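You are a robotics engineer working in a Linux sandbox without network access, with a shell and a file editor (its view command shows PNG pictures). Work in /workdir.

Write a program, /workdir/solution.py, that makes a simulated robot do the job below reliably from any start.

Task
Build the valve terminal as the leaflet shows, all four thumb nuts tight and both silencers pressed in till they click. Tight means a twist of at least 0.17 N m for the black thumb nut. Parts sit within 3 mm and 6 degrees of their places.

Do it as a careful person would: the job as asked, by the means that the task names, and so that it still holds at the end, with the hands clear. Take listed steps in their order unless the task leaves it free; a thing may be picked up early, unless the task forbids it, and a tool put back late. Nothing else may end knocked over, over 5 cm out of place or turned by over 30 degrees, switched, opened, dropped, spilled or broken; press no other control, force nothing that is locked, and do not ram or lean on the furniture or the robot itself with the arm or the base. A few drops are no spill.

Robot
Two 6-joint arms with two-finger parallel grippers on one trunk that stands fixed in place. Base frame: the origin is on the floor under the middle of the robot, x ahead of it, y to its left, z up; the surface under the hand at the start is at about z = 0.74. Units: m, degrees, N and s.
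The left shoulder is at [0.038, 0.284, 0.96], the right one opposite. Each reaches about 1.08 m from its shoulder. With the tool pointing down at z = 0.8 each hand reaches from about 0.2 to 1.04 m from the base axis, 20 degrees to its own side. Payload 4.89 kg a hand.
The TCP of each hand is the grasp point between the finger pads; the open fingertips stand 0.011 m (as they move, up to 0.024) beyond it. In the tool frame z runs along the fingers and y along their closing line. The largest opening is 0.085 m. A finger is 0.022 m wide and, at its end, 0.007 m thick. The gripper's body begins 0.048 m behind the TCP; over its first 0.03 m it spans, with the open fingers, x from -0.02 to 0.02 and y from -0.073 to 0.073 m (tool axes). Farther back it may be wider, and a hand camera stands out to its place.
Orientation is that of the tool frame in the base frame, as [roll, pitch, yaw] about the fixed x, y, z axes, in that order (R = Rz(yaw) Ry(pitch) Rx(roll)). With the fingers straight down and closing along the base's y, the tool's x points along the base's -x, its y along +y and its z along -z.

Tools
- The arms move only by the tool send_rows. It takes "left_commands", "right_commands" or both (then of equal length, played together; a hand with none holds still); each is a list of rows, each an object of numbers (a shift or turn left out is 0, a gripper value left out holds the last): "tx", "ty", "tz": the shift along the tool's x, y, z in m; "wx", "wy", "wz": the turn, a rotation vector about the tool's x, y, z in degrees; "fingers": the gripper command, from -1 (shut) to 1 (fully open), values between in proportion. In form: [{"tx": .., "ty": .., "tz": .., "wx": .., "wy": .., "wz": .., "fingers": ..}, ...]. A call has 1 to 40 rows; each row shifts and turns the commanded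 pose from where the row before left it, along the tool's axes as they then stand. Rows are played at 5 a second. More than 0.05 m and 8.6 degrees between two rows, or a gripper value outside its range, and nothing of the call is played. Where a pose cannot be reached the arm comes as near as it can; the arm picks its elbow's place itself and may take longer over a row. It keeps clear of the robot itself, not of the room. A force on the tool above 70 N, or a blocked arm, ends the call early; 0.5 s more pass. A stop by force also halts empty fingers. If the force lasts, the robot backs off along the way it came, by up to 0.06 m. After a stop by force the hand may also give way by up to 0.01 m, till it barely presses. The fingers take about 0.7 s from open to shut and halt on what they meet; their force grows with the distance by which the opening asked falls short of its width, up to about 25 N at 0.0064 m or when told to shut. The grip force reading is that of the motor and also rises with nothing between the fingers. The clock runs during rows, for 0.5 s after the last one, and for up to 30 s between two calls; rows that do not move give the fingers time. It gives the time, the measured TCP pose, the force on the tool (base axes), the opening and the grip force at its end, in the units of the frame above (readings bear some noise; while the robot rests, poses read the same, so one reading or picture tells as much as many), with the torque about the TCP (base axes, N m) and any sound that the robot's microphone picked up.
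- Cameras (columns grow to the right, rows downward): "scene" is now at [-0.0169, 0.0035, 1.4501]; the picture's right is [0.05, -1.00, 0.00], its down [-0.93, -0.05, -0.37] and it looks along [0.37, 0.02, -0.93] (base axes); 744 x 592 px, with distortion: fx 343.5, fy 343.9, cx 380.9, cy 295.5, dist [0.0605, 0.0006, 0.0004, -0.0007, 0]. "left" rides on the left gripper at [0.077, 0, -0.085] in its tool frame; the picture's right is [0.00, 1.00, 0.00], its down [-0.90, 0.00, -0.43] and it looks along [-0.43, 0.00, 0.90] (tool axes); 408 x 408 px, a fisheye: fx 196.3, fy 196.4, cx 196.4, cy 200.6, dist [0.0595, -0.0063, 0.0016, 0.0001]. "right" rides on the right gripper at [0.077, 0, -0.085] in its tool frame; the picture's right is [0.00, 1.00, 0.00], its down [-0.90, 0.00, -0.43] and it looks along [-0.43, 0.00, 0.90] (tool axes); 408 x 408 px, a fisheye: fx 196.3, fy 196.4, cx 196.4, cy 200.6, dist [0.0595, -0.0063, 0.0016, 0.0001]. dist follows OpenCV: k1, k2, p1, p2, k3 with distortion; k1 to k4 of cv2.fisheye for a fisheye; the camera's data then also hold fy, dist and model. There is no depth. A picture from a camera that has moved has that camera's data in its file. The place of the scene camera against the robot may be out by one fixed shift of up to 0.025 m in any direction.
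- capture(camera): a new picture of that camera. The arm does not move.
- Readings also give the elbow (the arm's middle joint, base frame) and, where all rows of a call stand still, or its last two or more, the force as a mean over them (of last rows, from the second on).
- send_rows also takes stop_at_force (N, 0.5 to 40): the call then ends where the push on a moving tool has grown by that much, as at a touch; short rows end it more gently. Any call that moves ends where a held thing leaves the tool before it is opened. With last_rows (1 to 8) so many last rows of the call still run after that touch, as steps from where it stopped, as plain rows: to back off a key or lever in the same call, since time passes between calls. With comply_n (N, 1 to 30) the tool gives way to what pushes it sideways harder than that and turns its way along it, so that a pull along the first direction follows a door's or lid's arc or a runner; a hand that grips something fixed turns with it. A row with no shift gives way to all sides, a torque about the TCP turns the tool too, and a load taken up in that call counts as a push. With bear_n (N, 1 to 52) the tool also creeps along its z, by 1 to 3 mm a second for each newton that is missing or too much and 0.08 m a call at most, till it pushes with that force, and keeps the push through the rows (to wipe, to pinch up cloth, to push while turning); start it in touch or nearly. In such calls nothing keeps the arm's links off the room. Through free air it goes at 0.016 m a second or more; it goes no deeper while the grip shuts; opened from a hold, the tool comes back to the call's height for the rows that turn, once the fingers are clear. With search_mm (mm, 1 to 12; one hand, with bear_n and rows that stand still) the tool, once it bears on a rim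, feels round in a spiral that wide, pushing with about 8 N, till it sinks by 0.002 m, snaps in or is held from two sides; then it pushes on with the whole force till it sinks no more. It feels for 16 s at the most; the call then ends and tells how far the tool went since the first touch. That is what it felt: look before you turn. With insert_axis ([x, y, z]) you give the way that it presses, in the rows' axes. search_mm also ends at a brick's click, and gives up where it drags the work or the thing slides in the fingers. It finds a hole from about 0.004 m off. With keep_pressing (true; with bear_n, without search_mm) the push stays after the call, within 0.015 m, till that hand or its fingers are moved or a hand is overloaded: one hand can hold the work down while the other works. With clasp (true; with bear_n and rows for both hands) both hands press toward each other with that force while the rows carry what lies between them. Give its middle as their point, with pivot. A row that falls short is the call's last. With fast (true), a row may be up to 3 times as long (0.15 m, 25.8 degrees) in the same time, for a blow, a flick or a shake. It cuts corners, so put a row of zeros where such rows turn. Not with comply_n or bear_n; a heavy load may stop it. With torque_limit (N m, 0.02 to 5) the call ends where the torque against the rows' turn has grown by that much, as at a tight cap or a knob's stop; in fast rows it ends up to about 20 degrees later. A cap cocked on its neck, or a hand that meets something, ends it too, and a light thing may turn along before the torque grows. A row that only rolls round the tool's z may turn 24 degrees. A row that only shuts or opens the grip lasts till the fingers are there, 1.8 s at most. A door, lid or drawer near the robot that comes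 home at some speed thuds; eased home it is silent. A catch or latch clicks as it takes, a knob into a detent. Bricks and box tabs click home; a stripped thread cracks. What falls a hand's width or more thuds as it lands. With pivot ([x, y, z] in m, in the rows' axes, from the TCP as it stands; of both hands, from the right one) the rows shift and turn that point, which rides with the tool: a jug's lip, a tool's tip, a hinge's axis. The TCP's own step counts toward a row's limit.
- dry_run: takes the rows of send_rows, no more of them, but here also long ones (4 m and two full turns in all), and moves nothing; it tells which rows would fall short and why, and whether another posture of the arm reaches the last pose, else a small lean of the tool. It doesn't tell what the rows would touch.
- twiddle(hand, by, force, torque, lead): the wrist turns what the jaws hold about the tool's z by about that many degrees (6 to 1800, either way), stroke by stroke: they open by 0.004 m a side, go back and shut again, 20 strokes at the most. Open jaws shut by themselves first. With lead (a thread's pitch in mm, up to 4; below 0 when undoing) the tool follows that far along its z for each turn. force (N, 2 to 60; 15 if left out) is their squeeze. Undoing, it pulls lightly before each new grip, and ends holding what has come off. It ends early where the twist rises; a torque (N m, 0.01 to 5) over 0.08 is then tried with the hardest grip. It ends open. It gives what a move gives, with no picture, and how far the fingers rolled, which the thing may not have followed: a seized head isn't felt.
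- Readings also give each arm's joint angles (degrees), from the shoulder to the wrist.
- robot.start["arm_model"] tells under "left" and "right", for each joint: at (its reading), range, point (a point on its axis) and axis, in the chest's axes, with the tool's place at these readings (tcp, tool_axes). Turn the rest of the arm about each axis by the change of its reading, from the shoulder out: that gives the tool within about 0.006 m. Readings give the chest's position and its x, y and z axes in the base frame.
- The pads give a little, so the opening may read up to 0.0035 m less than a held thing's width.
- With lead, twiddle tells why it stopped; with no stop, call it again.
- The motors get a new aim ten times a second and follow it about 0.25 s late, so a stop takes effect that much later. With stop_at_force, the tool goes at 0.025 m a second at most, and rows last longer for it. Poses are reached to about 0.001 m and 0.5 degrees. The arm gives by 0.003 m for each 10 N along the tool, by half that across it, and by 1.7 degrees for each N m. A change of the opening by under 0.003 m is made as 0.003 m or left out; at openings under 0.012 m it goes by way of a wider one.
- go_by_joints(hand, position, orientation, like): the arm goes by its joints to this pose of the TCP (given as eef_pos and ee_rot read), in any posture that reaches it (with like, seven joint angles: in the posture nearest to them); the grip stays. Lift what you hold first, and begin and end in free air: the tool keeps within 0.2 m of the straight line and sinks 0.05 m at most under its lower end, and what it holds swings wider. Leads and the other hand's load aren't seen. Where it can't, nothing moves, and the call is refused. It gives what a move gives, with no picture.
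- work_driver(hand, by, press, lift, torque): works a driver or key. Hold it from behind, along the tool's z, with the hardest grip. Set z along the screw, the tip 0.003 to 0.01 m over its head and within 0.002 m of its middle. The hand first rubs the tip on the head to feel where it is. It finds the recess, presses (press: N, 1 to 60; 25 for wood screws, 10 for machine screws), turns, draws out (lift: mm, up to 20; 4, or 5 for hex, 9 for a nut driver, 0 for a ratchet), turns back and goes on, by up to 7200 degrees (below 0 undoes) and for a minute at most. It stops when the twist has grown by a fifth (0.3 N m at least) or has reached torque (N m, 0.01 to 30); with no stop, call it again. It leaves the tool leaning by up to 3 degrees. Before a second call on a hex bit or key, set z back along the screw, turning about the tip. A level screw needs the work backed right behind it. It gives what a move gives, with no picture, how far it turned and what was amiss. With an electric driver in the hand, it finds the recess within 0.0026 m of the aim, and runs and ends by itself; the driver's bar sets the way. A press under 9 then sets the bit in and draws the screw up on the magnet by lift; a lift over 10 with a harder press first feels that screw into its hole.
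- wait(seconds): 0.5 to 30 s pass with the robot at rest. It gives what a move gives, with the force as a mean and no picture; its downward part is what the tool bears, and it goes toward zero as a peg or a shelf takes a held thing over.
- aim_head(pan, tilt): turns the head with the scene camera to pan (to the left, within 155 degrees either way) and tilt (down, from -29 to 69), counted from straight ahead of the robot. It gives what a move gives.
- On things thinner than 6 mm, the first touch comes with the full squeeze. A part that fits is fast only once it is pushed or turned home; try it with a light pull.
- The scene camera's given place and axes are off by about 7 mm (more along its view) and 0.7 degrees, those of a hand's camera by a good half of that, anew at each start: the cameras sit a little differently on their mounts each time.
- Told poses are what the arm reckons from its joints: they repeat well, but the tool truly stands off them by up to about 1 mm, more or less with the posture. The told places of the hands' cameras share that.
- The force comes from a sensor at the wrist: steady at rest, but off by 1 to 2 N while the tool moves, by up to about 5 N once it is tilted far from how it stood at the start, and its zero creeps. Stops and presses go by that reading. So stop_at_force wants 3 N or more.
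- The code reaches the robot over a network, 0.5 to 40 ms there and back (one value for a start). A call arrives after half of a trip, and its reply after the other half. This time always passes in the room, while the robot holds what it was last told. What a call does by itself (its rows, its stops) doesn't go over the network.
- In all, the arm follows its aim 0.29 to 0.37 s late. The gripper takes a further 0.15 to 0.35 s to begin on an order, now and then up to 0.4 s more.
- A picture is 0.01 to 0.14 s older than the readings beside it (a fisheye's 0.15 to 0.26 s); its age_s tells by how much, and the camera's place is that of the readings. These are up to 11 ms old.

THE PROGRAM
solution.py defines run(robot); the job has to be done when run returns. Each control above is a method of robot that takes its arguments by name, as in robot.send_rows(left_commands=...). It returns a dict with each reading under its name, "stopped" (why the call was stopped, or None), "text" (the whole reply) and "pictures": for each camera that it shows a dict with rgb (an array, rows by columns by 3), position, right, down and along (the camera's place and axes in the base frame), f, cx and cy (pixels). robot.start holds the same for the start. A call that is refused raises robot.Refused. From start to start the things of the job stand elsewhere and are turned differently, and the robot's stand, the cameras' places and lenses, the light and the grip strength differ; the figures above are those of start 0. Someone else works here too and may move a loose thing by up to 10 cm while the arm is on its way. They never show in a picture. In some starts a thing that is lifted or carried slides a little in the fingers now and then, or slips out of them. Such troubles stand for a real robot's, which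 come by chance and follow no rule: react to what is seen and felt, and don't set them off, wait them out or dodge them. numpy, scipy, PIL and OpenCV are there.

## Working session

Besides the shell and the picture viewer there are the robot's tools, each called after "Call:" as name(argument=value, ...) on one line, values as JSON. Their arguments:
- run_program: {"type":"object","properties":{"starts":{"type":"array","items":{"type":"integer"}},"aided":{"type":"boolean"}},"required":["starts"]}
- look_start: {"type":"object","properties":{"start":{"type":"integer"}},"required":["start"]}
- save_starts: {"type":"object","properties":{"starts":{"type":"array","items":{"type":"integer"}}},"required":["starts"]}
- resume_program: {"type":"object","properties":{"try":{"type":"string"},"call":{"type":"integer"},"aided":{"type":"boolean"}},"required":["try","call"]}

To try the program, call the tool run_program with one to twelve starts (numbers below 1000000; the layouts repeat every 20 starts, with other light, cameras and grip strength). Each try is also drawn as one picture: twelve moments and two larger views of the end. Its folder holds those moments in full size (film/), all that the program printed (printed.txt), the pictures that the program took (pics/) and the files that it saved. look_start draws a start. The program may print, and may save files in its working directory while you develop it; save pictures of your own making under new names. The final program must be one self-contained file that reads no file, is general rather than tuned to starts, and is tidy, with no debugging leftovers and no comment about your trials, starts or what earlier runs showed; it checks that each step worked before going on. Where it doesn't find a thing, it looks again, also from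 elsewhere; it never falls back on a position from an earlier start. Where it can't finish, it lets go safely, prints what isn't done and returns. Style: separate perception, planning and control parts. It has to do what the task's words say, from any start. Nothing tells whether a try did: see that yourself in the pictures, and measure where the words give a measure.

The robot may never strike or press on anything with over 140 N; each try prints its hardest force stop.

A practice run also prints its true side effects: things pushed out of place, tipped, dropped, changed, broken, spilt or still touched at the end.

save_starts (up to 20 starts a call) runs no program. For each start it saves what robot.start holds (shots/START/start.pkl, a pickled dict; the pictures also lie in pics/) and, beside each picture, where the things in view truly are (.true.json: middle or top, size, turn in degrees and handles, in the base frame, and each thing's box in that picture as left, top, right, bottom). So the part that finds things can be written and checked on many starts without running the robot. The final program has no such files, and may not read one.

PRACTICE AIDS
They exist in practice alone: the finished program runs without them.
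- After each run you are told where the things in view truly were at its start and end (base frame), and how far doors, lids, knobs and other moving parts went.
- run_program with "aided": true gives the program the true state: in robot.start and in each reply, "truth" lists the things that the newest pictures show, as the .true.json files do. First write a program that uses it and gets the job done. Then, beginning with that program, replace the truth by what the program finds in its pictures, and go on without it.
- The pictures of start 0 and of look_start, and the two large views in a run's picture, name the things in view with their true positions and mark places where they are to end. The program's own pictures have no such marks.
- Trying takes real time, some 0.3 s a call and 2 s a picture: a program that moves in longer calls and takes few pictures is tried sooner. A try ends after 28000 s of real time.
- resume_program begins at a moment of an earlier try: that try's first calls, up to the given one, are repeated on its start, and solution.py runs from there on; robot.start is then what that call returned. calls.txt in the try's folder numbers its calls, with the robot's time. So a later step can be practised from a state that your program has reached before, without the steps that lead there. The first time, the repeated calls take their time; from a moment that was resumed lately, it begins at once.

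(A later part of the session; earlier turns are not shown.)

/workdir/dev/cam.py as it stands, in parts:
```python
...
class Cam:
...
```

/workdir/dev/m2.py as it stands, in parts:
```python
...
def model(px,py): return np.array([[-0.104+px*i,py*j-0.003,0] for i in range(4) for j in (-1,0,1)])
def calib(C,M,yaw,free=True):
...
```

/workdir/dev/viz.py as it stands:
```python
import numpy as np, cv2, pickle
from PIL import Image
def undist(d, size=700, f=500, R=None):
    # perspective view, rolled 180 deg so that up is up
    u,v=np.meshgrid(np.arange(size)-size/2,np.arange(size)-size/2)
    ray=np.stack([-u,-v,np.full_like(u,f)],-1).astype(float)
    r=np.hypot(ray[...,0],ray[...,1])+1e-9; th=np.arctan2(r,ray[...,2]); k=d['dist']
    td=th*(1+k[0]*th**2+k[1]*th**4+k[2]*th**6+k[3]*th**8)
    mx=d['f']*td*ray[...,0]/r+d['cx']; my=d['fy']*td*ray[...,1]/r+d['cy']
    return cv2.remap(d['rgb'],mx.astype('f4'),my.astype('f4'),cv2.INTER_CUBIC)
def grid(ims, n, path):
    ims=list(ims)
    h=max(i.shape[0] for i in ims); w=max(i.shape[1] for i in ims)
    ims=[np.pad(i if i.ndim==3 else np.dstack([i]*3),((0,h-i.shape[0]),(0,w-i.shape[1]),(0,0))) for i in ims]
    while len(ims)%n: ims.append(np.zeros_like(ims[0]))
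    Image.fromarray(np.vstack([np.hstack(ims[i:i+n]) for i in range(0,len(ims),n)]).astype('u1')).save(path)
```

View /workdir/tmp/a.png

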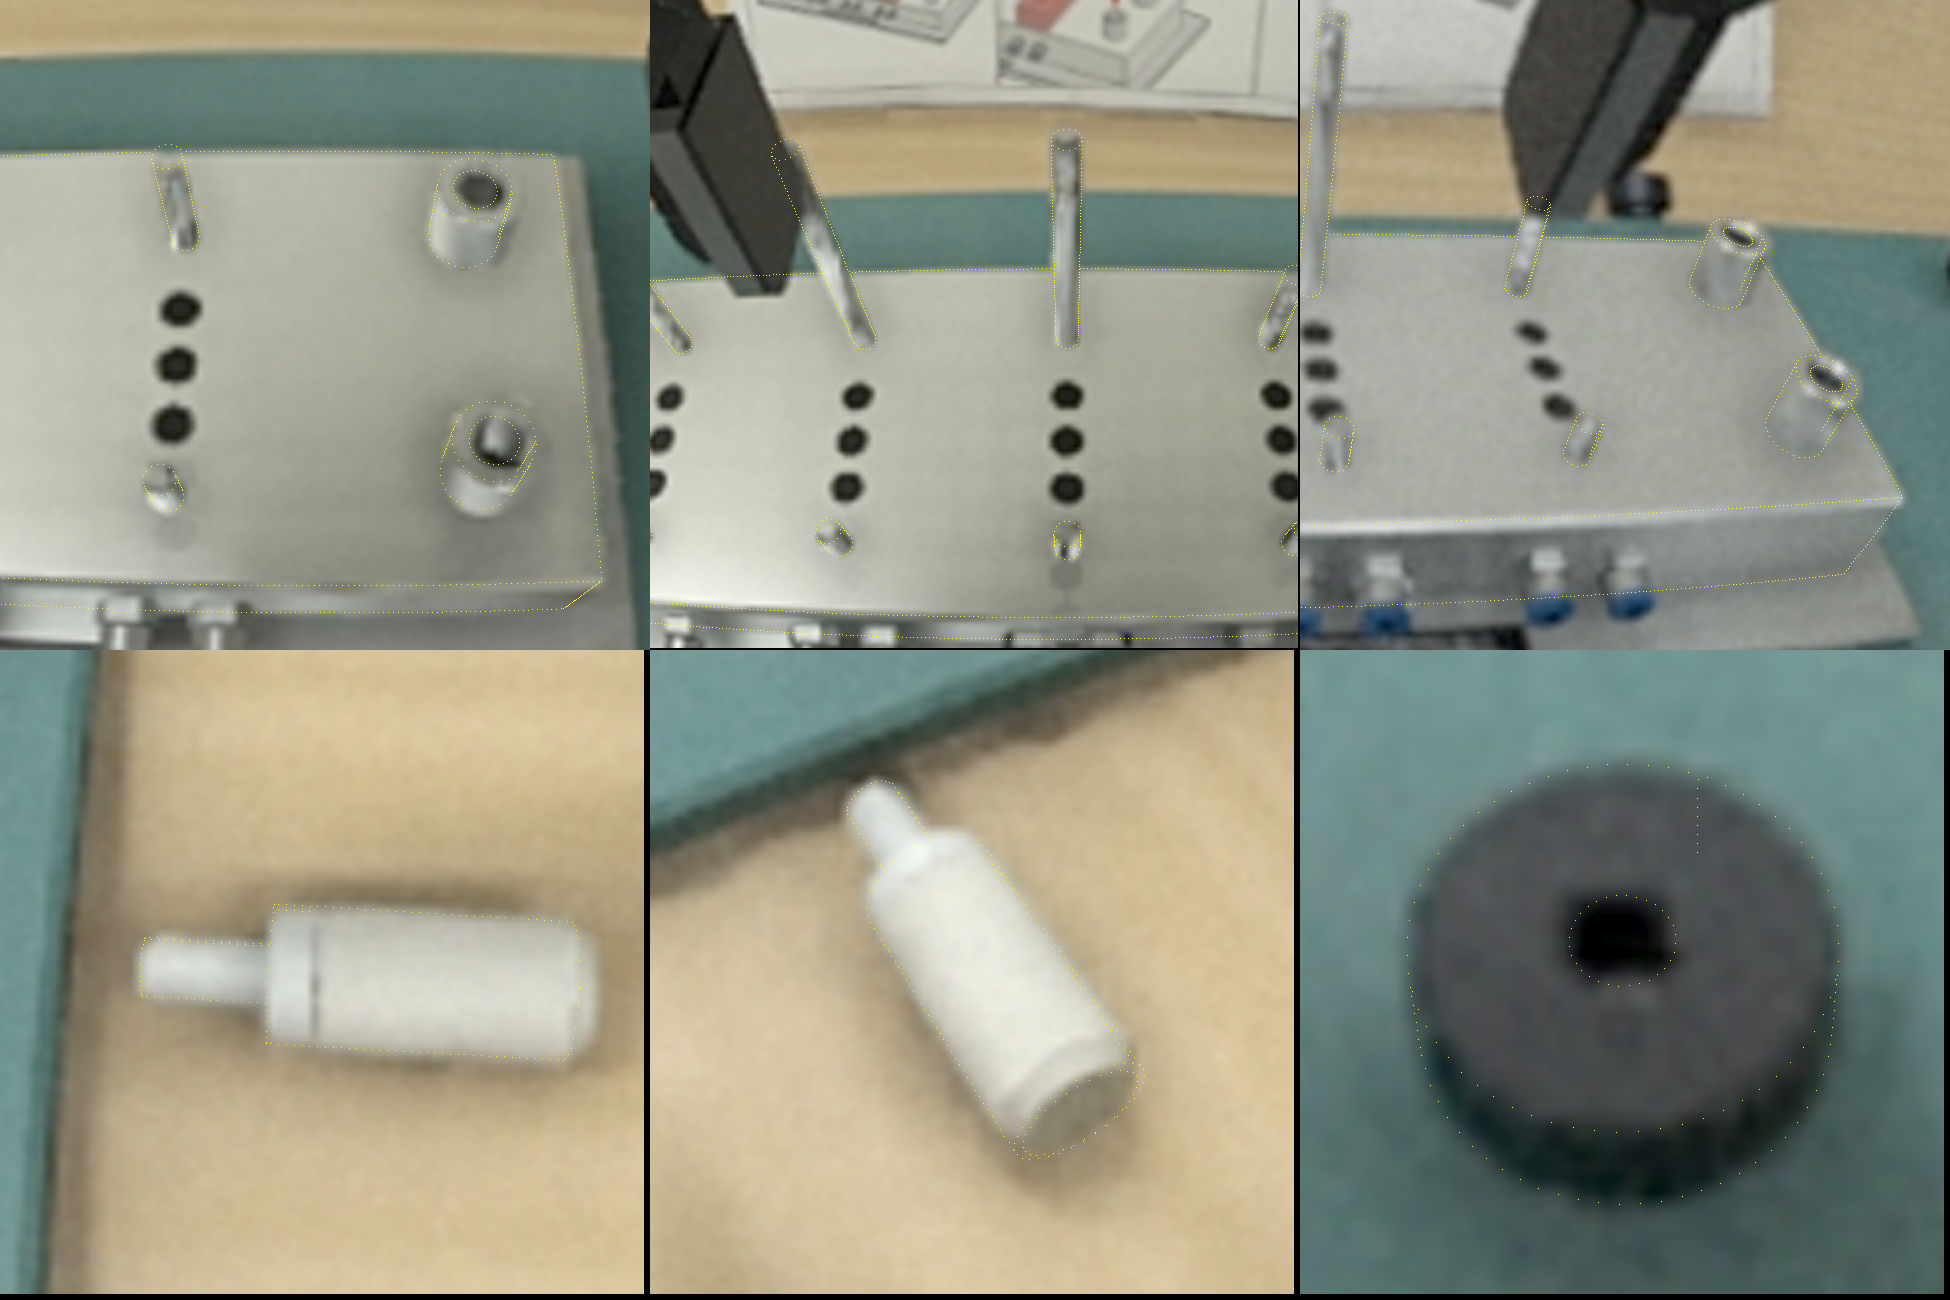

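```bash
mkdir -p /workdir/dev/src && cd /workdir/dev/src && cat > a_geom.py <<'EOF'
import itertools
from dataclasses import dataclass, field

import cv2
import numpy as np
from scipy import ndimage
from scipy.optimize import least_squares
from scipy.spatial.transform import Rotation

# =====================================================================================
# Geometry.  Lengths are in metres, angles in degrees, poses are 4 x 4 matrices.
# =====================================================================================

MM = 0.001
X, Y, Z = np.eye(3)
HANDS = ("left", "right")


def unit(v):
    return v / (np.linalg.norm(v, axis=-1, keepdims=True) + 1e-12)


def pose(position=(0, 0, 0), rotation=np.eye(3)):
    result = np.eye(4)
    result[:3, :3], result[:3, 3] = rotation, position
    return result


def spin(vector):
    """The rotation matrix of a rotation vector."""
    return cv2.Rodrigues(np.radians(np.asarray(vector, float)))[0]


def spin_of(rotation):
    return Rotation.from_matrix(rotation).as_rotvec(degrees=True)


def turned(vector):
    return pose(rotation=spin(vector))


def shifted(frame, by):
    return pose(frame[:3, 3] + by, frame[:3, :3])


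def inverse(frame):
    return pose(-frame[:3, :3].T @ frame[:3, 3], frame[:3, :3].T)


def carry(frame, points):
    return np.asarray(points, float) @ frame[:3, :3].T + frame[:3, 3]


def angle_between(a, b):
    return np.degrees(np.arccos(np.clip(unit(a) @ unit(b), -1, 1)))


def swing(a, b):
    """The rotation vector of the shortest turn from direction a to direction b."""
    return unit(np.cross(a, b)) * angle_between(a, b)


def heading(vector):
    return np.degrees(np.arctan2(vector[1], vector[0]))


def wrap(angle):
    return (angle + 180) % 360 - 180


def gap(a, b):
    """Distance and angle between two poses."""
    return np.linalg.norm(a[:3, 3] - b[:3, 3]), np.linalg.norm(spin_of(a[:3, :3].T @ b[:3, :3]))


FINGERS_DOWN = np.diag([-1.0, 1.0, -1.0])


def pointing_down(position, yaw=0.0, lean=0.0):
    """A tool pose. At yaw 0 the camera is on the robot's side; a positive lean raises it."""
    return pose(position, spin(Z * yaw) @ spin(Y * lean) @ FINGERS_DOWN)

EOF
cat > k_arm.py <<'EOF'

class Arm:
    """Kinematics of one arm in its elbow-up posture."""

    def __init__(self, model, chest):
        points, axes = np.array(model["point"]) + chest, np.array(model["axis"])
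        self.side = -axes[0][2]
        self.base = points[0]
        self.range = np.delete(np.array(model["range"]), 2, axis=0)
        across = axes[1]
        in_plane = lambda v: np.linalg.norm(np.cross(v, across))
        self.upper = in_plane(points[3] - points[1])
        self.fore = in_plane(points[4] - points[3])
        tcp, along = np.array(model["tcp"]) + chest, np.array(model["tool_axes"])[2]
        self.tool = (tcp - points[5]) @ along
        wrist = tcp - self.tool * along
        self.link = (wrist - points[5]) @ axes[5] * self.side
        self.offset = (wrist - self.base) @ across

    def solve(self, tool):
        """Joint angles and the chain of joint centres for a tool pose; None if out of reach."""
        along = tool[:3, 2]
        wrist = tool[:3, 3] - self.tool * along
        reach = wrist - self.base
        radius = np.hypot(*reach[:2])
        if radius < abs(self.offset) + 0.02:
            return None
        pan = np.arctan2(reach[1], reach[0]) - np.arcsin(self.offset / radius)
        out, across = np.array([np.cos(pan), np.sin(pan), 0]), np.array([-np.sin(pan), np.cos(pan), 0])
        link = unit(np.cross(along, across))
        target = reach - self.link * link
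        r, h = target @ out, target[2]
        bend = (r * r + h * h - self.upper ** 2 - self.fore ** 2) / (2 * self.upper * self.fore)
        if abs(bend) > 1:
            return None
        elbow = np.arccos(bend)
        lift = np.arctan2(r, h) - np.arctan2(self.fore * np.sin(elbow), self.upper + self.fore * bend)
        pitch = np.arctan2(-link[2], link @ out)
        roll = np.arctan2(tool[:3, 1] @ link, -tool[:3, 0] @ link)
        joints = np.degrees([-self.side * pan, lift, elbow, lift + elbow - pitch,
                             np.arccos(self.side * (along @ across)), -self.side * roll])
        shoulder = self.base + self.offset * across
        knee = self.upper * (np.sin(lift) * out + np.cos(lift) * Z)
        chain = np.array([shoulder, shoulder + knee, self.base + knee,
                          self.base + r * out + h * Z, self.base + target, wrist])
        return joints, chain

EOF
cd .. ; cat > t_ik.py <<'EOF'
exec(open('src/a_geom.py').read()); exec(open('src/k_arm.py').read())
import pickle
np.set_printoptions(precision=1,suppress=True)
st=pickle.load(open('../shots/6/start.pkl','rb'))
A={h:Arm(st['arm_model'][h],np.array(st['chest position'])) for h in HANDS}
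for h in HANDS: print({k:v for k,v in vars(A[h]).items() if k!='range'})
S=pickle.load(open('../runs/004_start6/shots.pkl','rb'))
for s in S[::2]+S[-1:]:
    h=s['cam']; r=s['read']
    T=pose(r[h+'_eef_pos'],Rotation.from_euler('xyz',r[h+'_ee_rot'],degrees=True).as_matrix())
    j,c=A[h].solve(T); print(h,j,np.delete(r[h+'_joint angles'],2))
    Rc=np.stack([s['right'],s['down'],s['along']],1); M=inverse(T)@pose(s['position'],Rc)
    with np.printoptions(precision=4): print('    ',M[:3,3],M[:3,2],M[:3,0])
EOF
python3 t_ik.py
```

```text
{'side': np.float64(1.0), 'base': array([0.1, 0.4, 1. ]), 'upper': np.float64(0.42496722205308596), 'fore': np.float64(0.3919775356178999), 'tool': np.float64(0.24206181999999998), 'link': np.float64(0.10005116820266038), 'offset': np.float64(-0.13399550118033876)}
{'side': np.float64(-1.0), 'base': array([ 0.1, -0.4,  1. ]), 'upper': np.float64(0.424944749646438), 'fore': np.float64(0.3920199589935184), 'tool': np.float64(0.24206466), 'link': np.float64(0.09999046669279717), 'offset': np.float64(0.13404113113053043)}Traceback (most recent call last):
  File "/workdir/dev/t_ik.py", line 10, in <module>
    T=pose(r[h+'_eef_pos'],Rotation.from_euler('xyz',r[h+'_ee_rot'],degrees=True).as_matrix())
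           ~^^^^^^^^^^^^^^
KeyError: 'left_eef_pos'
```

```bash
cd /workdir/dev; cat > t_ik.py <<'EOF'
exec(open('src/a_geom.py').read()); exec(open('src/k_arm.py').read())
import pickle,re
np.set_printoptions(precision=1,suppress=True)
st=pickle.load(open('../shots/6/start.pkl','rb'))
A={h:Arm(st['arm_model'][h],np.array(st['chest position'])) for h in HANDS}
S=pickle.load(open('../runs/004_start6/shots.pkl','rb'))
print(S[0]['read'])
L=[l for l in open('../runs/004_start6/printed.txt') if l.startswith('move')]
J=[(l.split()[1],np.array(eval(l.split(' j ')[1]))) for l in L]
def fk(m,q):
    T=np.eye(4)
    for a,p,ax,x in zip(m['at'],m['point'],m['axis'],q):
        R=spin(np.array(ax)*(x-a)); T=T@pose(np.array(p)-R@p,R)
    return shifted(T@pose(m['tcp'],np.array(m['tool_axes']).T),st['chest position'])
for h,q in J[::6]+J[-1:]:
    print(h,A[h].solve(fk(st['arm_model'][h],q))[0],np.delete(q,2))
for s in range(5):
  st=pickle.load(open(f'../shots/{s}/start.pkl','rb'))
  for h in HANDS:
    T=pose(st[h+'_eef_pos'],Rotation.from_euler('xyz',st[h+'_ee_rot'],degrees=True).as_matrix()); p=st['pictures'][h]
    M=inverse(T)@pose(p['position'],np.stack([p['right'],p['down'],p['along']],1))
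    with np.printoptions(precision=4): print('    ',M[:3,3],M[:3,2],M[:3,0],p['cx'],p['cy'],p['dist'])
EOF
python3 t_ik.py
```

```text
{'stopped': None, 'text': 'taken', 'taken': ''}
right [-24.5 -17.1 110.6  93.5  90.2 -24.6] [-24.5 -17.1 110.6  93.5  89.8 -24.6]
left [ 23.2  22.2  97.8 106.4  95.9  22.7] [ 23.2  22.2  97.8 106.4  84.1  22.7]
left [ 17.5   8.7 134.8 146.6  75.3  77.2] [ 17.5   8.7 134.8 146.6 104.7  77.2]
left [  1.1  13.8 107.1 128.7  77.   60.4] [  1.1  13.8 107.1 128.7 103.   60.4]
left [ 38.8   2.7 116.6 119.1  89.9  38.9] [ 38.8   2.7 116.6 119.1  90.1  38.9]
right [-24.4 -10.4 128.8 118.3  90.  -24.4] [-24.4 -10.4 128.8 118.3  90.  -24.4]
right [ 32.    7.  132.2 139.3  90.2  31.9] [ 32.    7.  132.2 139.3  89.8  31.9]
right [-33.7  -1.1 150.5 148.5 104.9 -93.8] [-33.7  -1.1 150.5 148.5  75.1 -93.8]
     [ 0.0781 -0.0002 -0.0842] [-0.4312  0.0007  0.9022] [ 0.0002  1.     -0.0006] 196.4 200.6 [ 0.0595 -0.0063  0.0016  0.0001]
     [ 0.0771  0.0005 -0.0843] [-0.4309  0.0002  0.9024] [-0.0001  1.     -0.0002] 196.4 200.6 [ 0.0595 -0.0063  0.0016  0.0001]
     [ 0.0782 -0.0006 -0.0843] [-0.431   0.0002  0.9024] [0.0013 1.     0.0005] 196.4 200.6 [ 0.0595 -0.0063  0.0016  0.0001]
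     [ 0.0771  0.0006 -0.0843] [-0.4303  0.0003  0.9027] [0.0009 1.     0.0001] 196.4 200.6 [ 0.0595 -0.0063  0.0016  0.0001]
     [ 0.0777 -0.0003 -0.0844] [-0.4313  0.0002  0.9022] [-0.0005  1.     -0.0004] 196.4 200.6 [ 0.0595 -0.0063  0.0016  0.0001]
     [ 0.0769  0.0007 -0.0844] [-0.43   -0.0006  0.9029] [0.0006 1.     0.0008] 196.4 200.6 [ 0.0595 -0.0063  0.0016  0.0001]
     [ 0.0772 -0.0011 -0.0844] [-0.43    0.0003  0.9029] [-0.0006  1.     -0.0006] 196.4 200.6 [ 0.0595 -0.0063  0.0016  0.0001]
     [ 0.0772 -0.0002 -0.0842] [-0.4294  0.0002  0.9031] [-0.0004  1.     -0.0004] 196.4 200.6 [ 0.0595 -0.0063  0.0016  0.0001]
     [ 0.078  -0.0005 -0.0841] [-0.4305  0.0021  0.9026] [ 0.0003  1.     -0.0021] 196.4 200.6 [ 0.0595 -0.0063  0.0016  0.0001]
     [ 0.0768  0.0007 -0.084 ] [-0.4306  0.0006  0.9025] [-0.0004  1.     -0.0009] 196.4 200.6 [ 0.0595 -0.0063  0.0016  0.0001]
```

```bash
cd /workdir/dev/src; sed -i 's/np.arccos(self.side \* (along @ across))/np.arccos(-self.side * (along @ across))/' k_arm.py; cd ..; cat > ctl0.py <<'EOF'

import pickle, time
class Rig:
    def __init__(s, robot):
        s.robot=robot; s.now=dict(robot.start); s.shots=[]
        s.hands={h:Hand(s,h) for h in HANDS}
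    def call(s,name,**a):
        r=getattr(s.robot,name)(**a); s.now.update(r); return r
    def snap(s,cam,tag=''):
        r=s.robot.capture(camera=cam); d=dict(r['pictures'][cam]); d.update(tag=tag,cam=cam,truth=r.get('truth'),read={k:v for k,v in s.now.items() if k not in('pictures','truth','arm_model')})
        s.shots.append(d); return d
    def save(s): pickle.dump(s.shots,open('shots.pkl','wb'))
class Hand:
    def __init__(s,rig,name):
        s.rig,s.name=rig,name; s.arm=Arm(rig.robot.start['arm_model'][name],np.array(rig.now['chest position'])); s.aim=s.tool
    def read(s,k): return s.rig.now[s.name+'_'+k]
    @property
    def tool(s): return pose(s.read('eef_pos'),Rotation.from_euler('xyz',s.read('ee_rot'),degrees=True).as_matrix())
    def path(s,a,b,step=0.045,turn=8.0):
        def split(T):
            sw=swing(-Z,T[:3,2]); y=heading((spin(sw).T@T[:3,:3]@FINGERS_DOWN)[:,0]); j=s.arm.solve(T)
            if j is not None:
                ref=s.arm.side*(j[0][5]-j[0][0]); y=ref+wrap(y-ref)
            return np.r_[T[:3,3],sw,y]
        u,v=split(a),split(b); d=v-u
        n=max(1,int(np.ceil(max(np.linalg.norm(d[:3])/step,np.linalg.norm(d[3:])/turn))))
        return [pose(w[:3],spin(w[3:6])@spin(Z*w[6])@FINGERS_DOWN) for w in u+d*np.arange(1,n+1)[:,None]/n]
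    def play(s,poses,fingers=None,**o):
        rows=[]; a=s.aim
        for T in poses:
            d=inverse(a)@T; a=T; rows.append(dict(zip(('tx','ty','tz','wx','wy','wz'),map(float,np.r_[d[:3,3],spin_of(d[:3,:3])]))))
        if fingers is not None: rows[0]['fingers']=float(fingers)
        for i in range(0,len(rows),40):
            r=s.rig.call('send_rows',**{s.name+'_commands':rows[i:i+40]},**o)
            if r['stopped']: break
        s.aim=s.tool if r['stopped'] or 'bear_n' in o else a
        return r
    def move(s,T,rest=2,step=0.045,**o):
        return s.play(s.path(s.aim,T,step)+[T]*rest,**o)
    def grip(s,w,rest=1):
        return s.play([s.aim]*rest,fingers=-1 if w<=0 else min(1,2*w/0.085-1))
    def show(s,tag,ref=None):
        T=s.tool; ref=s.aim if ref is None else ref; n=s.rig.now
        print(tag,'t',n['t'],'p',np.round(T[:3,3],4),'e',np.round((T[:3,3]-ref[:3,3])*1e3,1),np.round(spin_of(T[:3,:3]@ref[:3,:3].T),1),'F',s.read('force'),'M',s.read('torque'),'w',s.read('width'),s.read('grasp_force'),n['stopped'] or '',[l for l in n['text'].split('\n') if not l.startswith(('left','right','chest','head','t:'))])
    def look(s,target,dist,yaw=0,lean=0,tag=''):
        T=pointing_down((0,0,0),yaw,lean); T[:3,3]=np.array(target)-carry(T,np.array([0.077,0,-0.085])+np.array([-0.431,0,0.902])*dist)
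        r=s.move(T)
        if r['stopped'] or gap(s.tool,T)[0]>0.002: s.show('look short',T)
        return s.rig.snap(s.name,tag)
EOF
cat > ex3.py <<'EOF'
def run(robot):
    g=Rig(robot); L,R=g.hands['left'],g.hands['right']
    T=robot.start['truth']; get=lambda n:[t for t in T if t['name']==n]
    M=np.array(get('valve manifold')[0]['centre']); M[2]=0.79
    def rel(h,d):
        m=inverse(h.tool)@pose(d['position'],np.stack([d['right'],d['down'],d['along']],1)); print('   rel',np.round(m[:3,3]*1e3,1),np.round(m[:3,2],4),np.round(m[:3,0],4))
    for h,o in ((L,R),(R,L)):
        o.move(pointing_down((0.40,o.arm.side*0.55,1.3))); o.show('park')
        c=M+[0,0.026,0]
        for z,yaws in ((0.90,(-110,-20,70)),(0.96,(70,-110))):
            for y in yaws:
                h.move(pointing_down(c*[1,1,0]+[0,0,z],y*h.arm.side)); h.show('cal'); rel(h,g.snap(h.name,'man'))
        for y,l in ((0,20),(0,-25)):
            rel(h,h.look(c,0.22,y,l,'man')); h.show('cal')
        h.move(pointing_down((0.4,h.arm.side*0.3,1.1)))
    # the right gripper seen by the left camera
    R.move(pointing_down((0.42,-0.05,1.0)))
    for yaw in (0,45,90,135,180):
        R.move(pointing_down((0.42,-0.05,1.0),-yaw if yaw<180 else -178))
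        for w in ((0.085,0.026) if yaw in(0,180) else (0.026,)):
            R.grip(w,2); R.show('grip')
            L.look((0.42,-0.05,1.06),0.26,-90,-50,'grip')
    L.move(pointing_down((0.40,0.55,1.3)))
    R.move(pointing_down(M*[1,1,0]+[-0.12,0.18,0.84],0))
    for w in (0.085,0.06,0.045,0.035,0.026,0.018,0):
        R.grip(w,2); R.show('grip'); g.snap('right','own')
    R.grip(0.085)
    R.move(shifted(R.aim,Z*0.1))
    c=np.array(get('solenoid coil')[1]['centre'])
    for y,l in ((0,0),(90,-20),(-90,-20),(-150,-30),(30,-40)):
        R.move(pointing_down(c+[0,0,0.15],y)); R.look(c,0.15,y,l,'coil'); R.move(shifted(R.aim,Z*0.08))
    c=np.array(get('black thumb nut')[3]['centre'])
    for y,l in ((0,0),(90,-30),(150,-50)):
        R.move(pointing_down(c+[0,0,0.17],y)); R.look(c,0.15,y,l,'nut'); R.move(shifted(R.aim,Z*0.1))
    c=np.array(get('black thumb nut')[2]['centre'])
    for y,l in ((0,0),(90,-30),(170,-40),(-90,-40)):
        R.move(pointing_down(c+[0,0,0.17],y)); R.look(c,0.15,y,l,'tnut'); R.move(shifted(R.aim,Z*0.1))
    g.save()
EOF
cat src/a_geom.py src/k_arm.py ctl0.py ex3.py > ../solution.py
```

```text
(no output)
```

Call:
run_program(starts=[5], aided=true)

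```text
start 5: the program ran to its end; ended at 224 s after 126 calls; force stops 0; side effects: none; picture: runs/005_start5/film.png
truly, at the start (base frame, m): valve manifold middle [0.433, -0.02, 0.806], turned -90.0 degrees; blue valve middle [0.532, 0.296, 0.774], turned -2.0 degrees; solenoid coil middle [0.251, 0.268, 0.767], turned 50.0 degrees; green valve middle [0.402, 0.236, 0.774], turned -25.0 degrees; solenoid coil middle [0.286, 0.111, 0.767], turned -18.0 degrees; orange valve middle [0.308, 0.358, 0.774], turned -99.0 degrees; solenoid coil middle [0.391, 0.394, 0.763], turned -172.0 degrees; red blanking plate middle [0.264, -0.238, 0.76], turned -136.0 degrees; black thumb nut middle [0.277, -0.367, 0.759], turned -152.0 degrees; black thumb nut middle [0.49, -0.218, 0.759], turned -17.0 degrees; black thumb nut middle [0.556, -0.362, 0.75], turned 121.0 degrees; black thumb nut middle [0.328, -0.15, 0.759], turned 0.0 degrees; white silencer middle [0.279, -0.104, 0.779], turned -164.0 degrees; white silencer middle [0.524, -0.309, 0.779], turned 52.0 degrees; valve terminal leaflet middle [0.686, -0.097, 0.873], turned -92.0 degrees; valve terminal board middle [0.383, -0.02, 0.755], turned -90.0 degrees
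truly, at the end (base frame, m): valve manifold middle [0.433, -0.02, 0.806], turned -90.0 degrees; blue valve middle [0.532, 0.296, 0.774], turned -2.0 degrees; solenoid coil middle [0.251, 0.268, 0.767], turned 50.0 degrees; green valve middle [0.402, 0.236, 0.774], turned -25.0 degrees; solenoid coil middle [0.286, 0.111, 0.767], turned -18.0 degrees; orange valve middle [0.308, 0.358, 0.774], turned -99.0 degrees; solenoid coil middle [0.391, 0.394, 0.762], turned -172.0 degrees; red blanking plate middle [0.264, -0.238, 0.76], turned -136.0 degrees; black thumb nut middle [0.277, -0.367, 0.759], turned -151.0 degrees; black thumb nut middle [0.49, -0.218, 0.759], turned -16.0 degrees; black thumb nut middle [0.556, -0.362, 0.75], turned 122.0 degrees; black thumb nut middle [0.328, -0.15, 0.759], turned 0.0 degrees; white silencer middle [0.279, -0.104, 0.779], turned -164.0 degrees; white silencer middle [0.524, -0.309, 0.779], turned 52.0 degrees; valve terminal leaflet middle [0.686, -0.097, 0.873], turned -92.0 degrees; valve terminal board middle [0.383, -0.02, 0.755], turned -90.0 degrees
.1 0.1] F [-0.1, -0.6, 0.3] M [0.08, 0.0, 0.0] w 0.0259 0.1  []
grip t 81.3 p [ 0.42   -0.0497  0.9997] e [ 0.   0.3 -0.3] [0.2 0.1 0.2] F [0.0, -0.8, 0.1] M [0.11, 0.0, 0.0] w 0.0259 0.0  []
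grip t 86.1 p [ 0.4202 -0.0496  0.9998] e [ 0.2  0.4 -0.2] [-0.1  0.1  0.2] F [0.1, -0.6, 0.1] M [0.08, 0.0, -0.01] w 0.0259 0.0  []
grip t 99.3 p [ 0.42   -0.0498  0.9998] e [ 0.   0.2 -0.2] [-0.2 -0.1 -0.1] F [0.2, -0.4, -0.1] M [0.04, 0.02, 0.0] w 0.0853 0.0  []
grip t 102.6 p [ 0.42   -0.0498  0.9998] e [ 0.   0.2 -0.2] [-0.2 -0.1 -0.1] F [0.2, -0.3, -0.2] M [0.04, 0.03, 0.0] w 0.0259 0.1  []
grip t 115.0 p [0.3125 0.1602 0.839 ] e [-0.5  0.2 -1. ] [-0.2  0.3  0.1] F [0.0, -0.3, -0.1] M [0.04, 0.0, 0.01] w 0.0853 0.0  []
grip t 116.5 p [0.3125 0.1602 0.839 ] e [-0.5  0.2 -1. ] [-0.2  0.3  0.1] F [0.1, -0.4, -0.1] M [0.06, 0.02, 0.01] w 0.0599 0.0  []
grip t 118.1 p [0.3125 0.1602 0.839 ] e [-0.5  0.2 -1. ] [-0.2  0.3  0.1] F [0.2, -0.4, 0.0] M [0.06, 0.02, 0.01] w 0.0451 0.0  []
grip t 119.6 p [0.3125 0.1602 0.839 ] e [-0.5  0.2 -1. ] [-0.2  0.3  0.1] F [-0.1, 0.0, 0.1] M [0.01, -0.01, 0.01] w 0.0348 0.0  []
grip t 121.1 p [0.3125 0.1602 0.839 ] e [-0.5  0.2 -1. ] [-0.2  0.3  0.1] F [0.0, -0.4, 0.0] M [0.07, -0.01, 0.01] w 0.0259 0.1  []
grip t 122.7 p [0.3125 0.1602 0.839 ] e [-0.5  0.2 -1. ] [-0.2  0.3  0.1] F [0.1, -0.3, -0.2] M [0.04, 0.01, 0.02] w 0.0181 0.0  []
grip t 124.2 p [0.3125 0.1602 0.839 ] e [-0.5  0.2 -1. ] [-0.2  0.3  0.1] F [0.0, -0.2, 0.1] M [0.03, -0.01, 0.01] w 0.0 20.8  []
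look short t 146.5 p [0.2857 0.1171 0.8165] e [-0.3  0.5 -2. ] [0.2 0.2 0.2] F [0.9, -1.1, 1.0] M [0.17, 0.13, -0.05] w 0.0853 0.1  []
look short t 181.1 p [ 0.3266 -0.1646  0.8065] e [-1.4 -0.1 -2.2] [-0.3  0.1 -0.1] F [-0.8, 2.5, -0.3] M [-0.24, -0.08, -0.01] w 0.0853 0.0  []
look short t 188.2 p [ 0.3533 -0.1656  0.799 ] e [-1.2 -0.3 -1.8] [ 0.3 -0.4 -0.1] F [0.3, 0.5, 0.8] M [0.09, 0.13, 0.22] w 0.0853 0.1  []
look short t 196.8 p [ 0.5663 -0.3633  0.7976] e [-2.  -1.3 -2.7] [-0.1  0.1 -0.2] F [0.0, -0.4, 0.2] M [0.05, 0.0, 0.01] w 0.0853 0.0  []
look short t 203.9 p [ 0.5538 -0.3776  0.797 ] e [-2.2 -1.1 -2.7] [-0.1  0.  -0.2] F [-0.6, 2.9, -0.2] M [-0.3, -0.07, 0.0] w 0.0853 0.2  []
look short t 210.1 p [ 0.566  -0.3623  0.8547] e [-12.5   3.7  58.2] [ -3.9 -19.5  -5. ] F [0.6, -0.8, -0.8] M [0.12, 0.11, 0.0] w 0.0853 0.0  []
look short t 221.8 p [ 0.5478 -0.3334  0.8456] e [-8.2  5.7 49.1] [ -3.6 -19.4  -5. ] F [1.2, -0.6, 3.3] M [0.33, 0.22, -0.11] w 0.0853 0.0  []
```

```bash
cd /workdir/dev; head -36 ../runs/005_start5/printed.txt | cut -c1-130; python3 -c "
from viz import *
S=pickle.load(open('../runs/005_start5/shots.pkl','rb'))
G=[s for s in S if s['tag']=='grip']
grid([undist(s,500,520) for s in G]+[s['rgb'][::-1,::-1] for s in S if s['tag']=='own'][4:5],4,'../tmp/a.png')
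grid([(255*(undist(s,330,900)/255)**.7).astype('u1') for s in S if s['tag'] in ('coil','nut','tnut')],6,'../tmp/b.png')
"
```

```text
park t 3.3 p [ 0.3998 -0.5502  1.2999] e [-0.2 -0.2 -0.1] [-0.1 -0.1 -0. ] F [0.0, 0.4, -0.3] M [-0.07, 0.01, 0.01] w 0.0853 0.2  
cal t 7.2 p [0.4329 0.0059 0.9001] e [-0.1 -0.1  0.1] [ 0.2  0.2 -0.1] F [0.4, 0.3, 0.5] M [-0.06, 0.05, -0.01] w 0.0853 0.1  []
   rel [ 76.6   1.1 -84.5] [-0.4315  0.      0.9021] [1.e-04 1.e+00 0.e+00]
cal t 10.8 p [0.4331 0.006  0.9002] e [0.1 0.  0.2] [-0.1  0.1  0.1] F [-0.2, 0.1, -0.1] M [-0.01, -0.01, 0.0] w 0.0853 0.0  []
   rel [ 75.7  -0.2 -84.3] [-0.4311 -0.0011  0.9023] [4.0000e-04 1.0001e+00 1.4000e-03]
cal t 14.3 p [0.4332 0.0059 0.9002] e [ 0.2 -0.1  0.2] [-0.1  0.  -0.1] F [0.4, -0.1, 0.3] M [0.02, 0.06, 0.0] w 0.0853 0.0  []
   rel [ 77.1  -1.2 -84.3] [-4.296e-01 -8.000e-04  9.030e-01] [2.0e-04 1.0e+00 1.1e-03]
cal t 15.8 p [0.4331 0.006  0.9605] e [0.1 0.  0.5] [-0.1  0.  -0.1] F [-0.4, -0.1, -0.1] M [0.01, -0.04, -0.01] w 0.0853 0.1  []
   rel [ 77.3  -1.1 -84.4] [-0.4297 -0.0013  0.903 ] [-3.000e-04  9.999e-01  1.200e-03]
cal t 21.6 p [0.4332 0.0059 0.9603] e [ 0.2 -0.1  0.3] [ 0.   0.1 -0.1] F [0.4, -0.5, -0.4] M [0.06, 0.05, 0.0] w 0.0853 0.0  []
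   rel [ 76.8   1.  -84.4] [-0.4313  0.0015  0.9022] [ 1.0000e-04  1.0001e+00 -1.6000e-03]
   rel [ 75.9  -0.7 -84.3] [-0.4301 -0.0017  0.9028] [-8.0e-04  1.0e+00  1.6e-03]
cal t 25.5 p [0.4549 0.0058 0.9034] e [-0.2 -0.2  0.7] [-0.  -0.2 -0.1] F [-0.3, -0.5, 1.1] M [0.05, -0.08, -0.02] w 0.0853 0.1  [
   rel [ 76.2  -0.7 -84.1] [-0.4299 -0.001   0.9028] [0.001  1.     0.0016]
cal t 27.8 p [0.3694 0.0065 0.8859] e [0.5 0.5 0.6] [ 0.   0.1 -0.2] F [0.6, 0.1, -0.3] M [0.0, 0.05, 0.01] w 0.0853 0.0  []
park t 33.5 p [0.4012 0.5501 1.3008] e [1.2 0.1 0.8] [-0.   0.  -0.1] F [0.0, -0.1, 0.2] M [0.0, -0.01, -0.01] w 0.0853 0.0  []
cal t 37.8 p [0.433  0.006  0.8995] e [ 0.   0.  -0.5] [-0.2  0.2 -0.2] F [-0.2, -0.8, 0.0] M [0.1, -0.04, 0.0] w 0.0853 0.0  []
   rel [ 77.2   0.7 -84.3] [-4.297e-01 -4.000e-04  9.030e-01] [-4.e-04  1.e+00  3.e-04]
cal t 41.3 p [0.433  0.0059 0.8996] e [ 0.  -0.1 -0.4] [0.2 0.1 0.1] F [0.3, -0.4, 0.1] M [0.04, 0.03, 0.0] w 0.0853 0.0  []
   rel [ 77.6  -0.3 -84.3] [-4.307e-01 -8.000e-04  9.024e-01] [3.0e-04 1.0e+00 1.1e-03]
cal t 44.8 p [0.4331 0.0059 0.8996] e [ 0.1 -0.1 -0.4] [ 0.2 -0.2 -0. ] F [0.1, -0.7, 0.2] M [0.09, 0.02, 0.0] w 0.0853 0.2  []
   rel [ 76.6  -0.5 -84.3] [-4.318e-01 -2.000e-04  9.019e-01] [-1.e-03  1.e+00 -3.e-04]
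cal t 46.4 p [0.4326 0.0057 0.9599] e [-0.4 -0.3 -0.1] [ 0.2 -0.2 -0. ] F [-0.1, 0.0, -0.7] M [0.0, -0.02, -0.01] w 0.0853 0.0  []
   rel [ 76.6  -0.4 -84.3] [-4.317e-01  1.000e-04  9.021e-01] [-3.e-04  1.e+00 -3.e-04]
cal t 52.1 p [0.4328 0.0058 0.9602] e [-0.2 -0.2  0.2] [ 0.  -0.1  0.1] F [0.0, -0.1, -0.2] M [0.02, -0.01, -0.01] w 0.0853 0.1  [
   rel [ 77.1   0.1 -84.4] [-4.281e-01  3.000e-04  9.037e-01] [-9.e-04  1.e+00 -6.e-04]
   rel [ 77.   -0.5 -84.2] [-4.309e-01 -9.000e-04  9.024e-01] [-1.6e-03  1.0e+00  3.0e-04]
cal t 56.0 p [0.4546 0.0063 0.9026] e [-0.5  0.3 -0.1] [-0.2 -0.1  0.1] F [0.9, -1.5, -0.9] M [0.19, 0.16, -0.07] w 0.0853 0.0  []
   rel [ 77.2  -0.2 -84.6] [-4.300e-01 -6.000e-04  9.027e-01] [0.e+00 1.e+00 6.e-04]
cal t 58.4 p [0.3686 0.0062 0.8848] e [-0.3  0.2 -0.5] [-0.1 -0.1 -0.1] F [-0.6, 2.2, 2.2] M [-0.27, 0.06, -0.14] w 0.0853 0.1  []
grip t 66.2 p [ 0.4201 -0.0498  0.9996] e [ 0.1  0.2 -0.4] [0. 0. 0.] F [-0.1, -0.3, -0.3] M [0.04, -0.01, 0.0] w 0.0853 0.1  []
grip t 71.9 p [ 0.4201 -0.0498  0.9996] e [ 0.1  0.2 -0.4] [0. 0. 0.] F [0.0, -0.2, -0.2] M [0.02, -0.01, 0.0] w 0.0259 0.1  []
grip t 76.6 p [ 0.4201 -0.0498  0.9997] e [ 0.1  0.2 -0.3] [0.1 0.1 0.1] F [-0.1, -0.6, 0.3] M [0.08, 0.0, 0.0] w 0.0259 0.1  []
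grip t 81.3 p [ 0.42   -0.0497  0.9997] e [ 0.   0.3 -0.3] [0.2 0.1 0.2] F [0.0, -0.8, 0.1] M [0.11, 0.0, 0.0] w 0.0259 0.0  []
grip t 86.1 p [ 0.4202 -0.0496  0.9998] e [ 0.2  0.4 -0.2] [-0.1  0.1  0.2] F [0.1, -0.6, 0.1] M [0.08, 0.0, -0.01] w 0.0259 0.0  
grip t 99.3 p [ 0.42   -0.0498  0.9998] e [ 0.   0.2 -0.2] [-0.2 -0.1 -0.1] F [0.2, -0.4, -0.1] M [0.04, 0.02, 0.0] w 0.0853 0.0  
```

View /workdir/tmp/a.png

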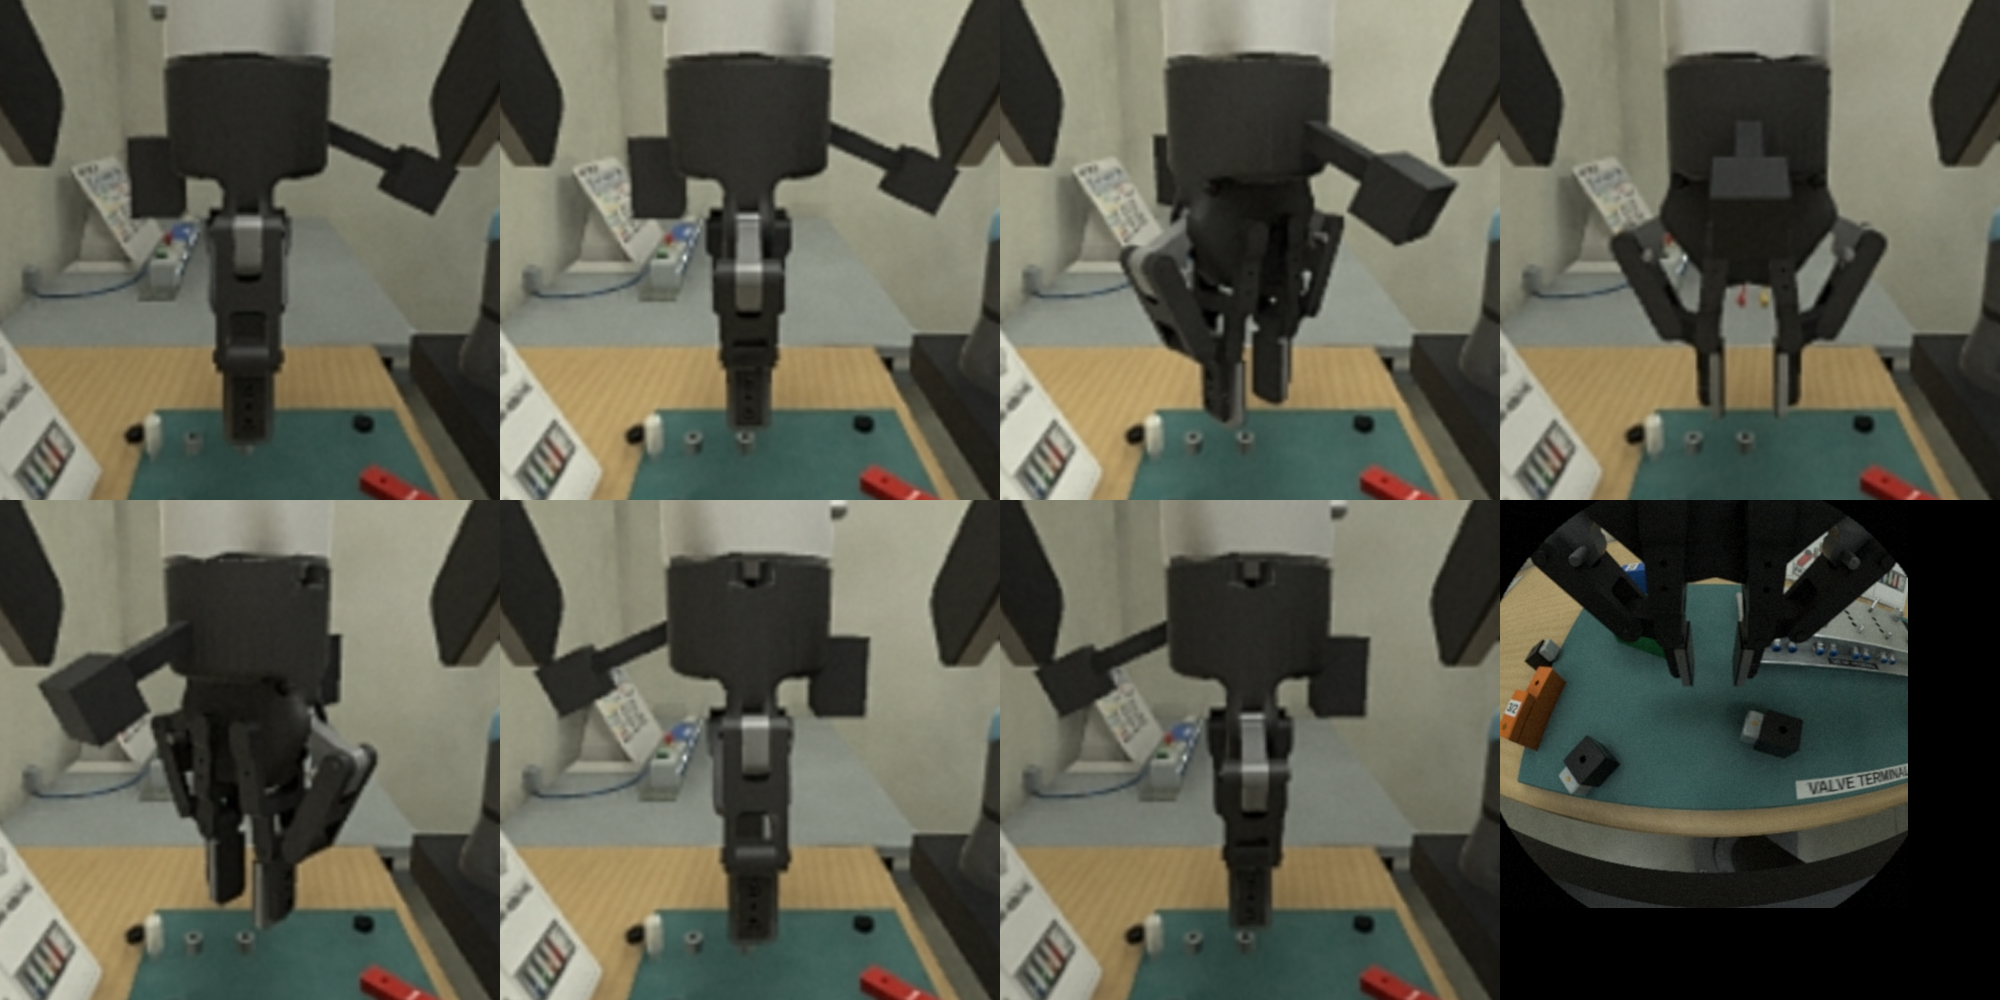

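View /workdir/tmp/b.png

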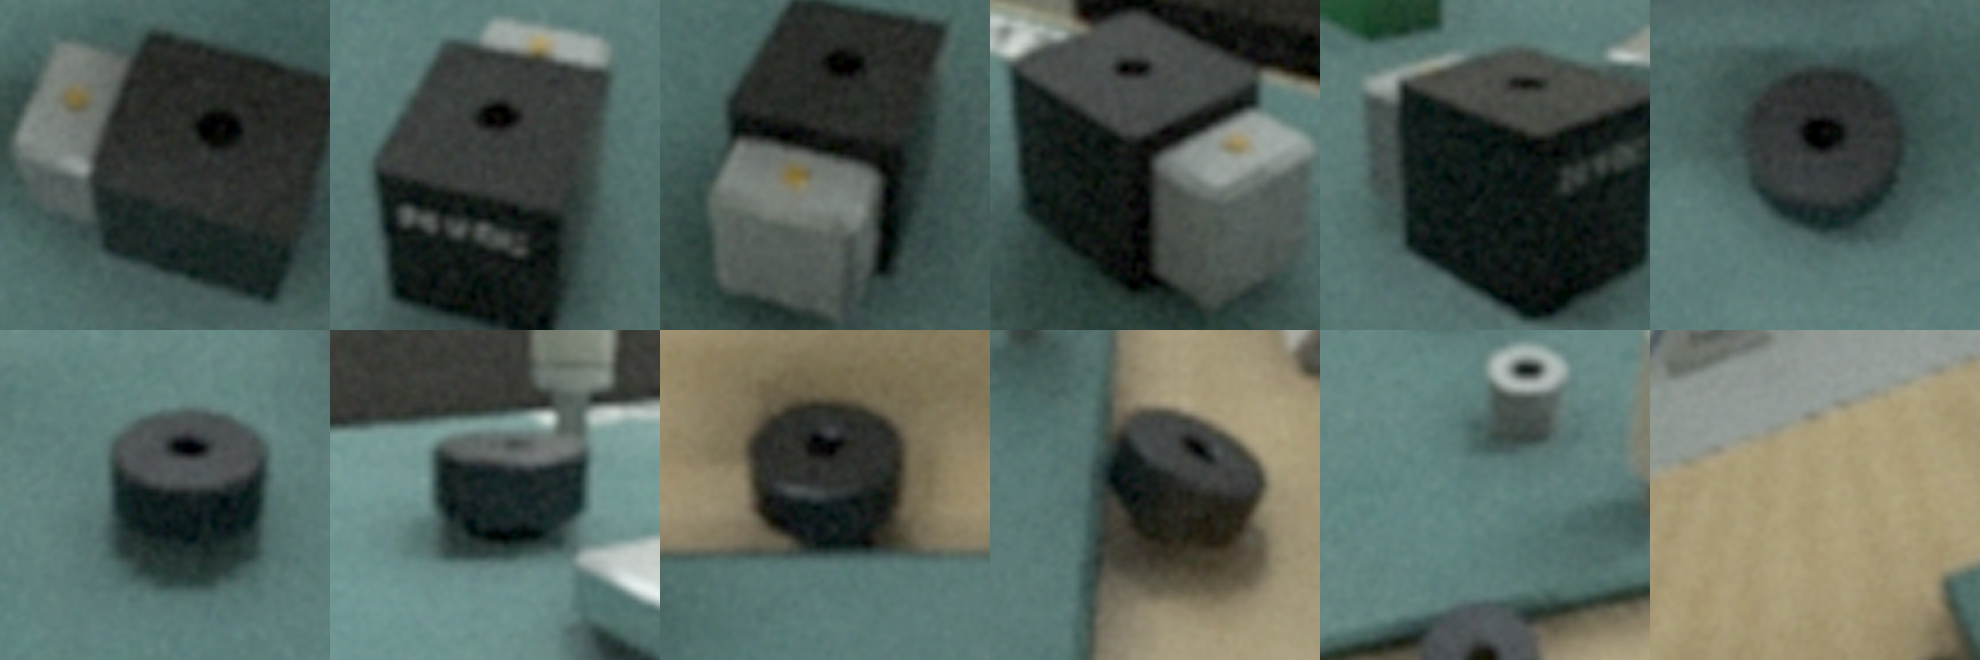

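```bash
cd /workdir/dev; cat > m6.py <<'EOF'
from m2 import *
from eng0 import fit, box, cyl, overlay
from viz import grid
np.set_printoptions(precision=4,suppress=True)
S=pickle.load(open('../runs/005_start5/shots.pkl','rb'))
a=np.radians(25.5); MR=np.array([[0,1,0],[-np.cos(a),0,-np.sin(a)],[-np.sin(a),0,np.cos(a)]]).T; MP=np.array([0.077,0,-0.0843])
def viaT(s):
    s=dict(s); r=s['read']; h=s['cam']; R=Rot.from_euler('xyz',r[h+'_ee_rot'],degrees=True).as_matrix()
    s['position']=r[h+'_eef_pos']+R@MP; s['right'],s['down'],s['along']=(R@MR).T; return s
if __name__=='__main__':
  for h in ('left','right'):
    for f in (lambda s:s,viaT):
        C=[Cam(f(s)) for s in S if s['tag']=='man' and s['cam']==h]
        x=calib(C,np.array([0.433+0.003,-0.02,0.79]),-90,False)
  pickle.dump(x,open('cal5r.pkl','wb'))
EOF
python3 m6.py
```

```text
delta mm [-0.6055  1.6047  1.2571] deg [-0.1459 -0.062  -0.0141] M [  0.4327  -0.0208   0.7899 -89.8919] pitch [0.052 0.012] tilt [-0.0008  0.0001] rms 0.13361442352691424 0.07182655099554629 rad 0.0037884992225459754
   12 [ 0.02 -0.1 ] [0.07 0.06]
   12 [-0.16  0.05] [0.04 0.06]
   12 [ 0.13 -0.  ] [0.07 0.11]
   12 [0.01 0.1 ] [0.08 0.07]
   12 [0.05 0.02] [0.08 0.07]
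   12 [ 0.03 -0.02] [0.06 0.07]
   12 [-0.01  0.03] [0.25 0.17]
delta mm [-0.8416  1.77    1.3331] deg [-0.1106 -0.0206  0.0184] M [  0.4317  -0.0199   0.7899 -89.9357] pitch [0.052 0.012] tilt [ 0.014  -0.0001] rms 0.14866765689660255 0.08532576610863418 rad 0.0037832783412178788
   12 [-0.05  0.02] [0.06 0.07]
   12 [-0.03  0.12] [0.06 0.07]
   12 [0.06 0.11] [0.07 0.12]
   12 [-0.06  0.1 ] [0.07 0.08]
   12 [0.18 0.01] [0.08 0.11]
   12 [-0.01 -0.16] [0.11 0.07]
   12 [-0.02 -0.1 ] [0.26 0.16]
delta mm [1.2161 0.6476 0.4745] deg [-0.2332  0.1017  0.0329] M [  0.4324  -0.0202   0.7899 -90.1461] pitch [0.052 0.012] tilt [0.0133 0.0002] rms 0.17758268028191057 0.1008512960076686 rad 0.003477380883133367
   12 [ 0.08 -0.11] [0.07 0.07]
   12 [-0.09  0.08] [0.11 0.06]
   12 [-0.05 -0.12] [0.08 0.05]
   12 [ 0.12 -0.02] [0.06 0.07]
   12 [0.01 0.23] [0.08 0.05]
   12 [0.1 0. ] [0.07 0.06]
   12 [-0.39  0.04] [0.29 0.16]
delta mm [1.5356 1.1036 0.0841] deg [-0.1887  0.0369 -0.0225] M [  0.4327  -0.0194   0.7904 -90.0811] pitch [0.052 0.012] tilt [0.0178 0.0008] rms 0.16663089115887128 0.10797428425588616 rad 0.0034773076430649297
   12 [ 0.18 -0.03] [0.06 0.08]
   12 [ 0.   -0.07] [0.09 0.06]
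   12 [-0.17 -0.12] [0.08 0.08]
   12 [0.21 0.07] [0.06 0.08]
   12 [-0.18  0.03] [0.07 0.08]
   12 [0.05 0.08] [0.07 0.06]
   12 [-0.2   0.11] [0.3  0.16]
```

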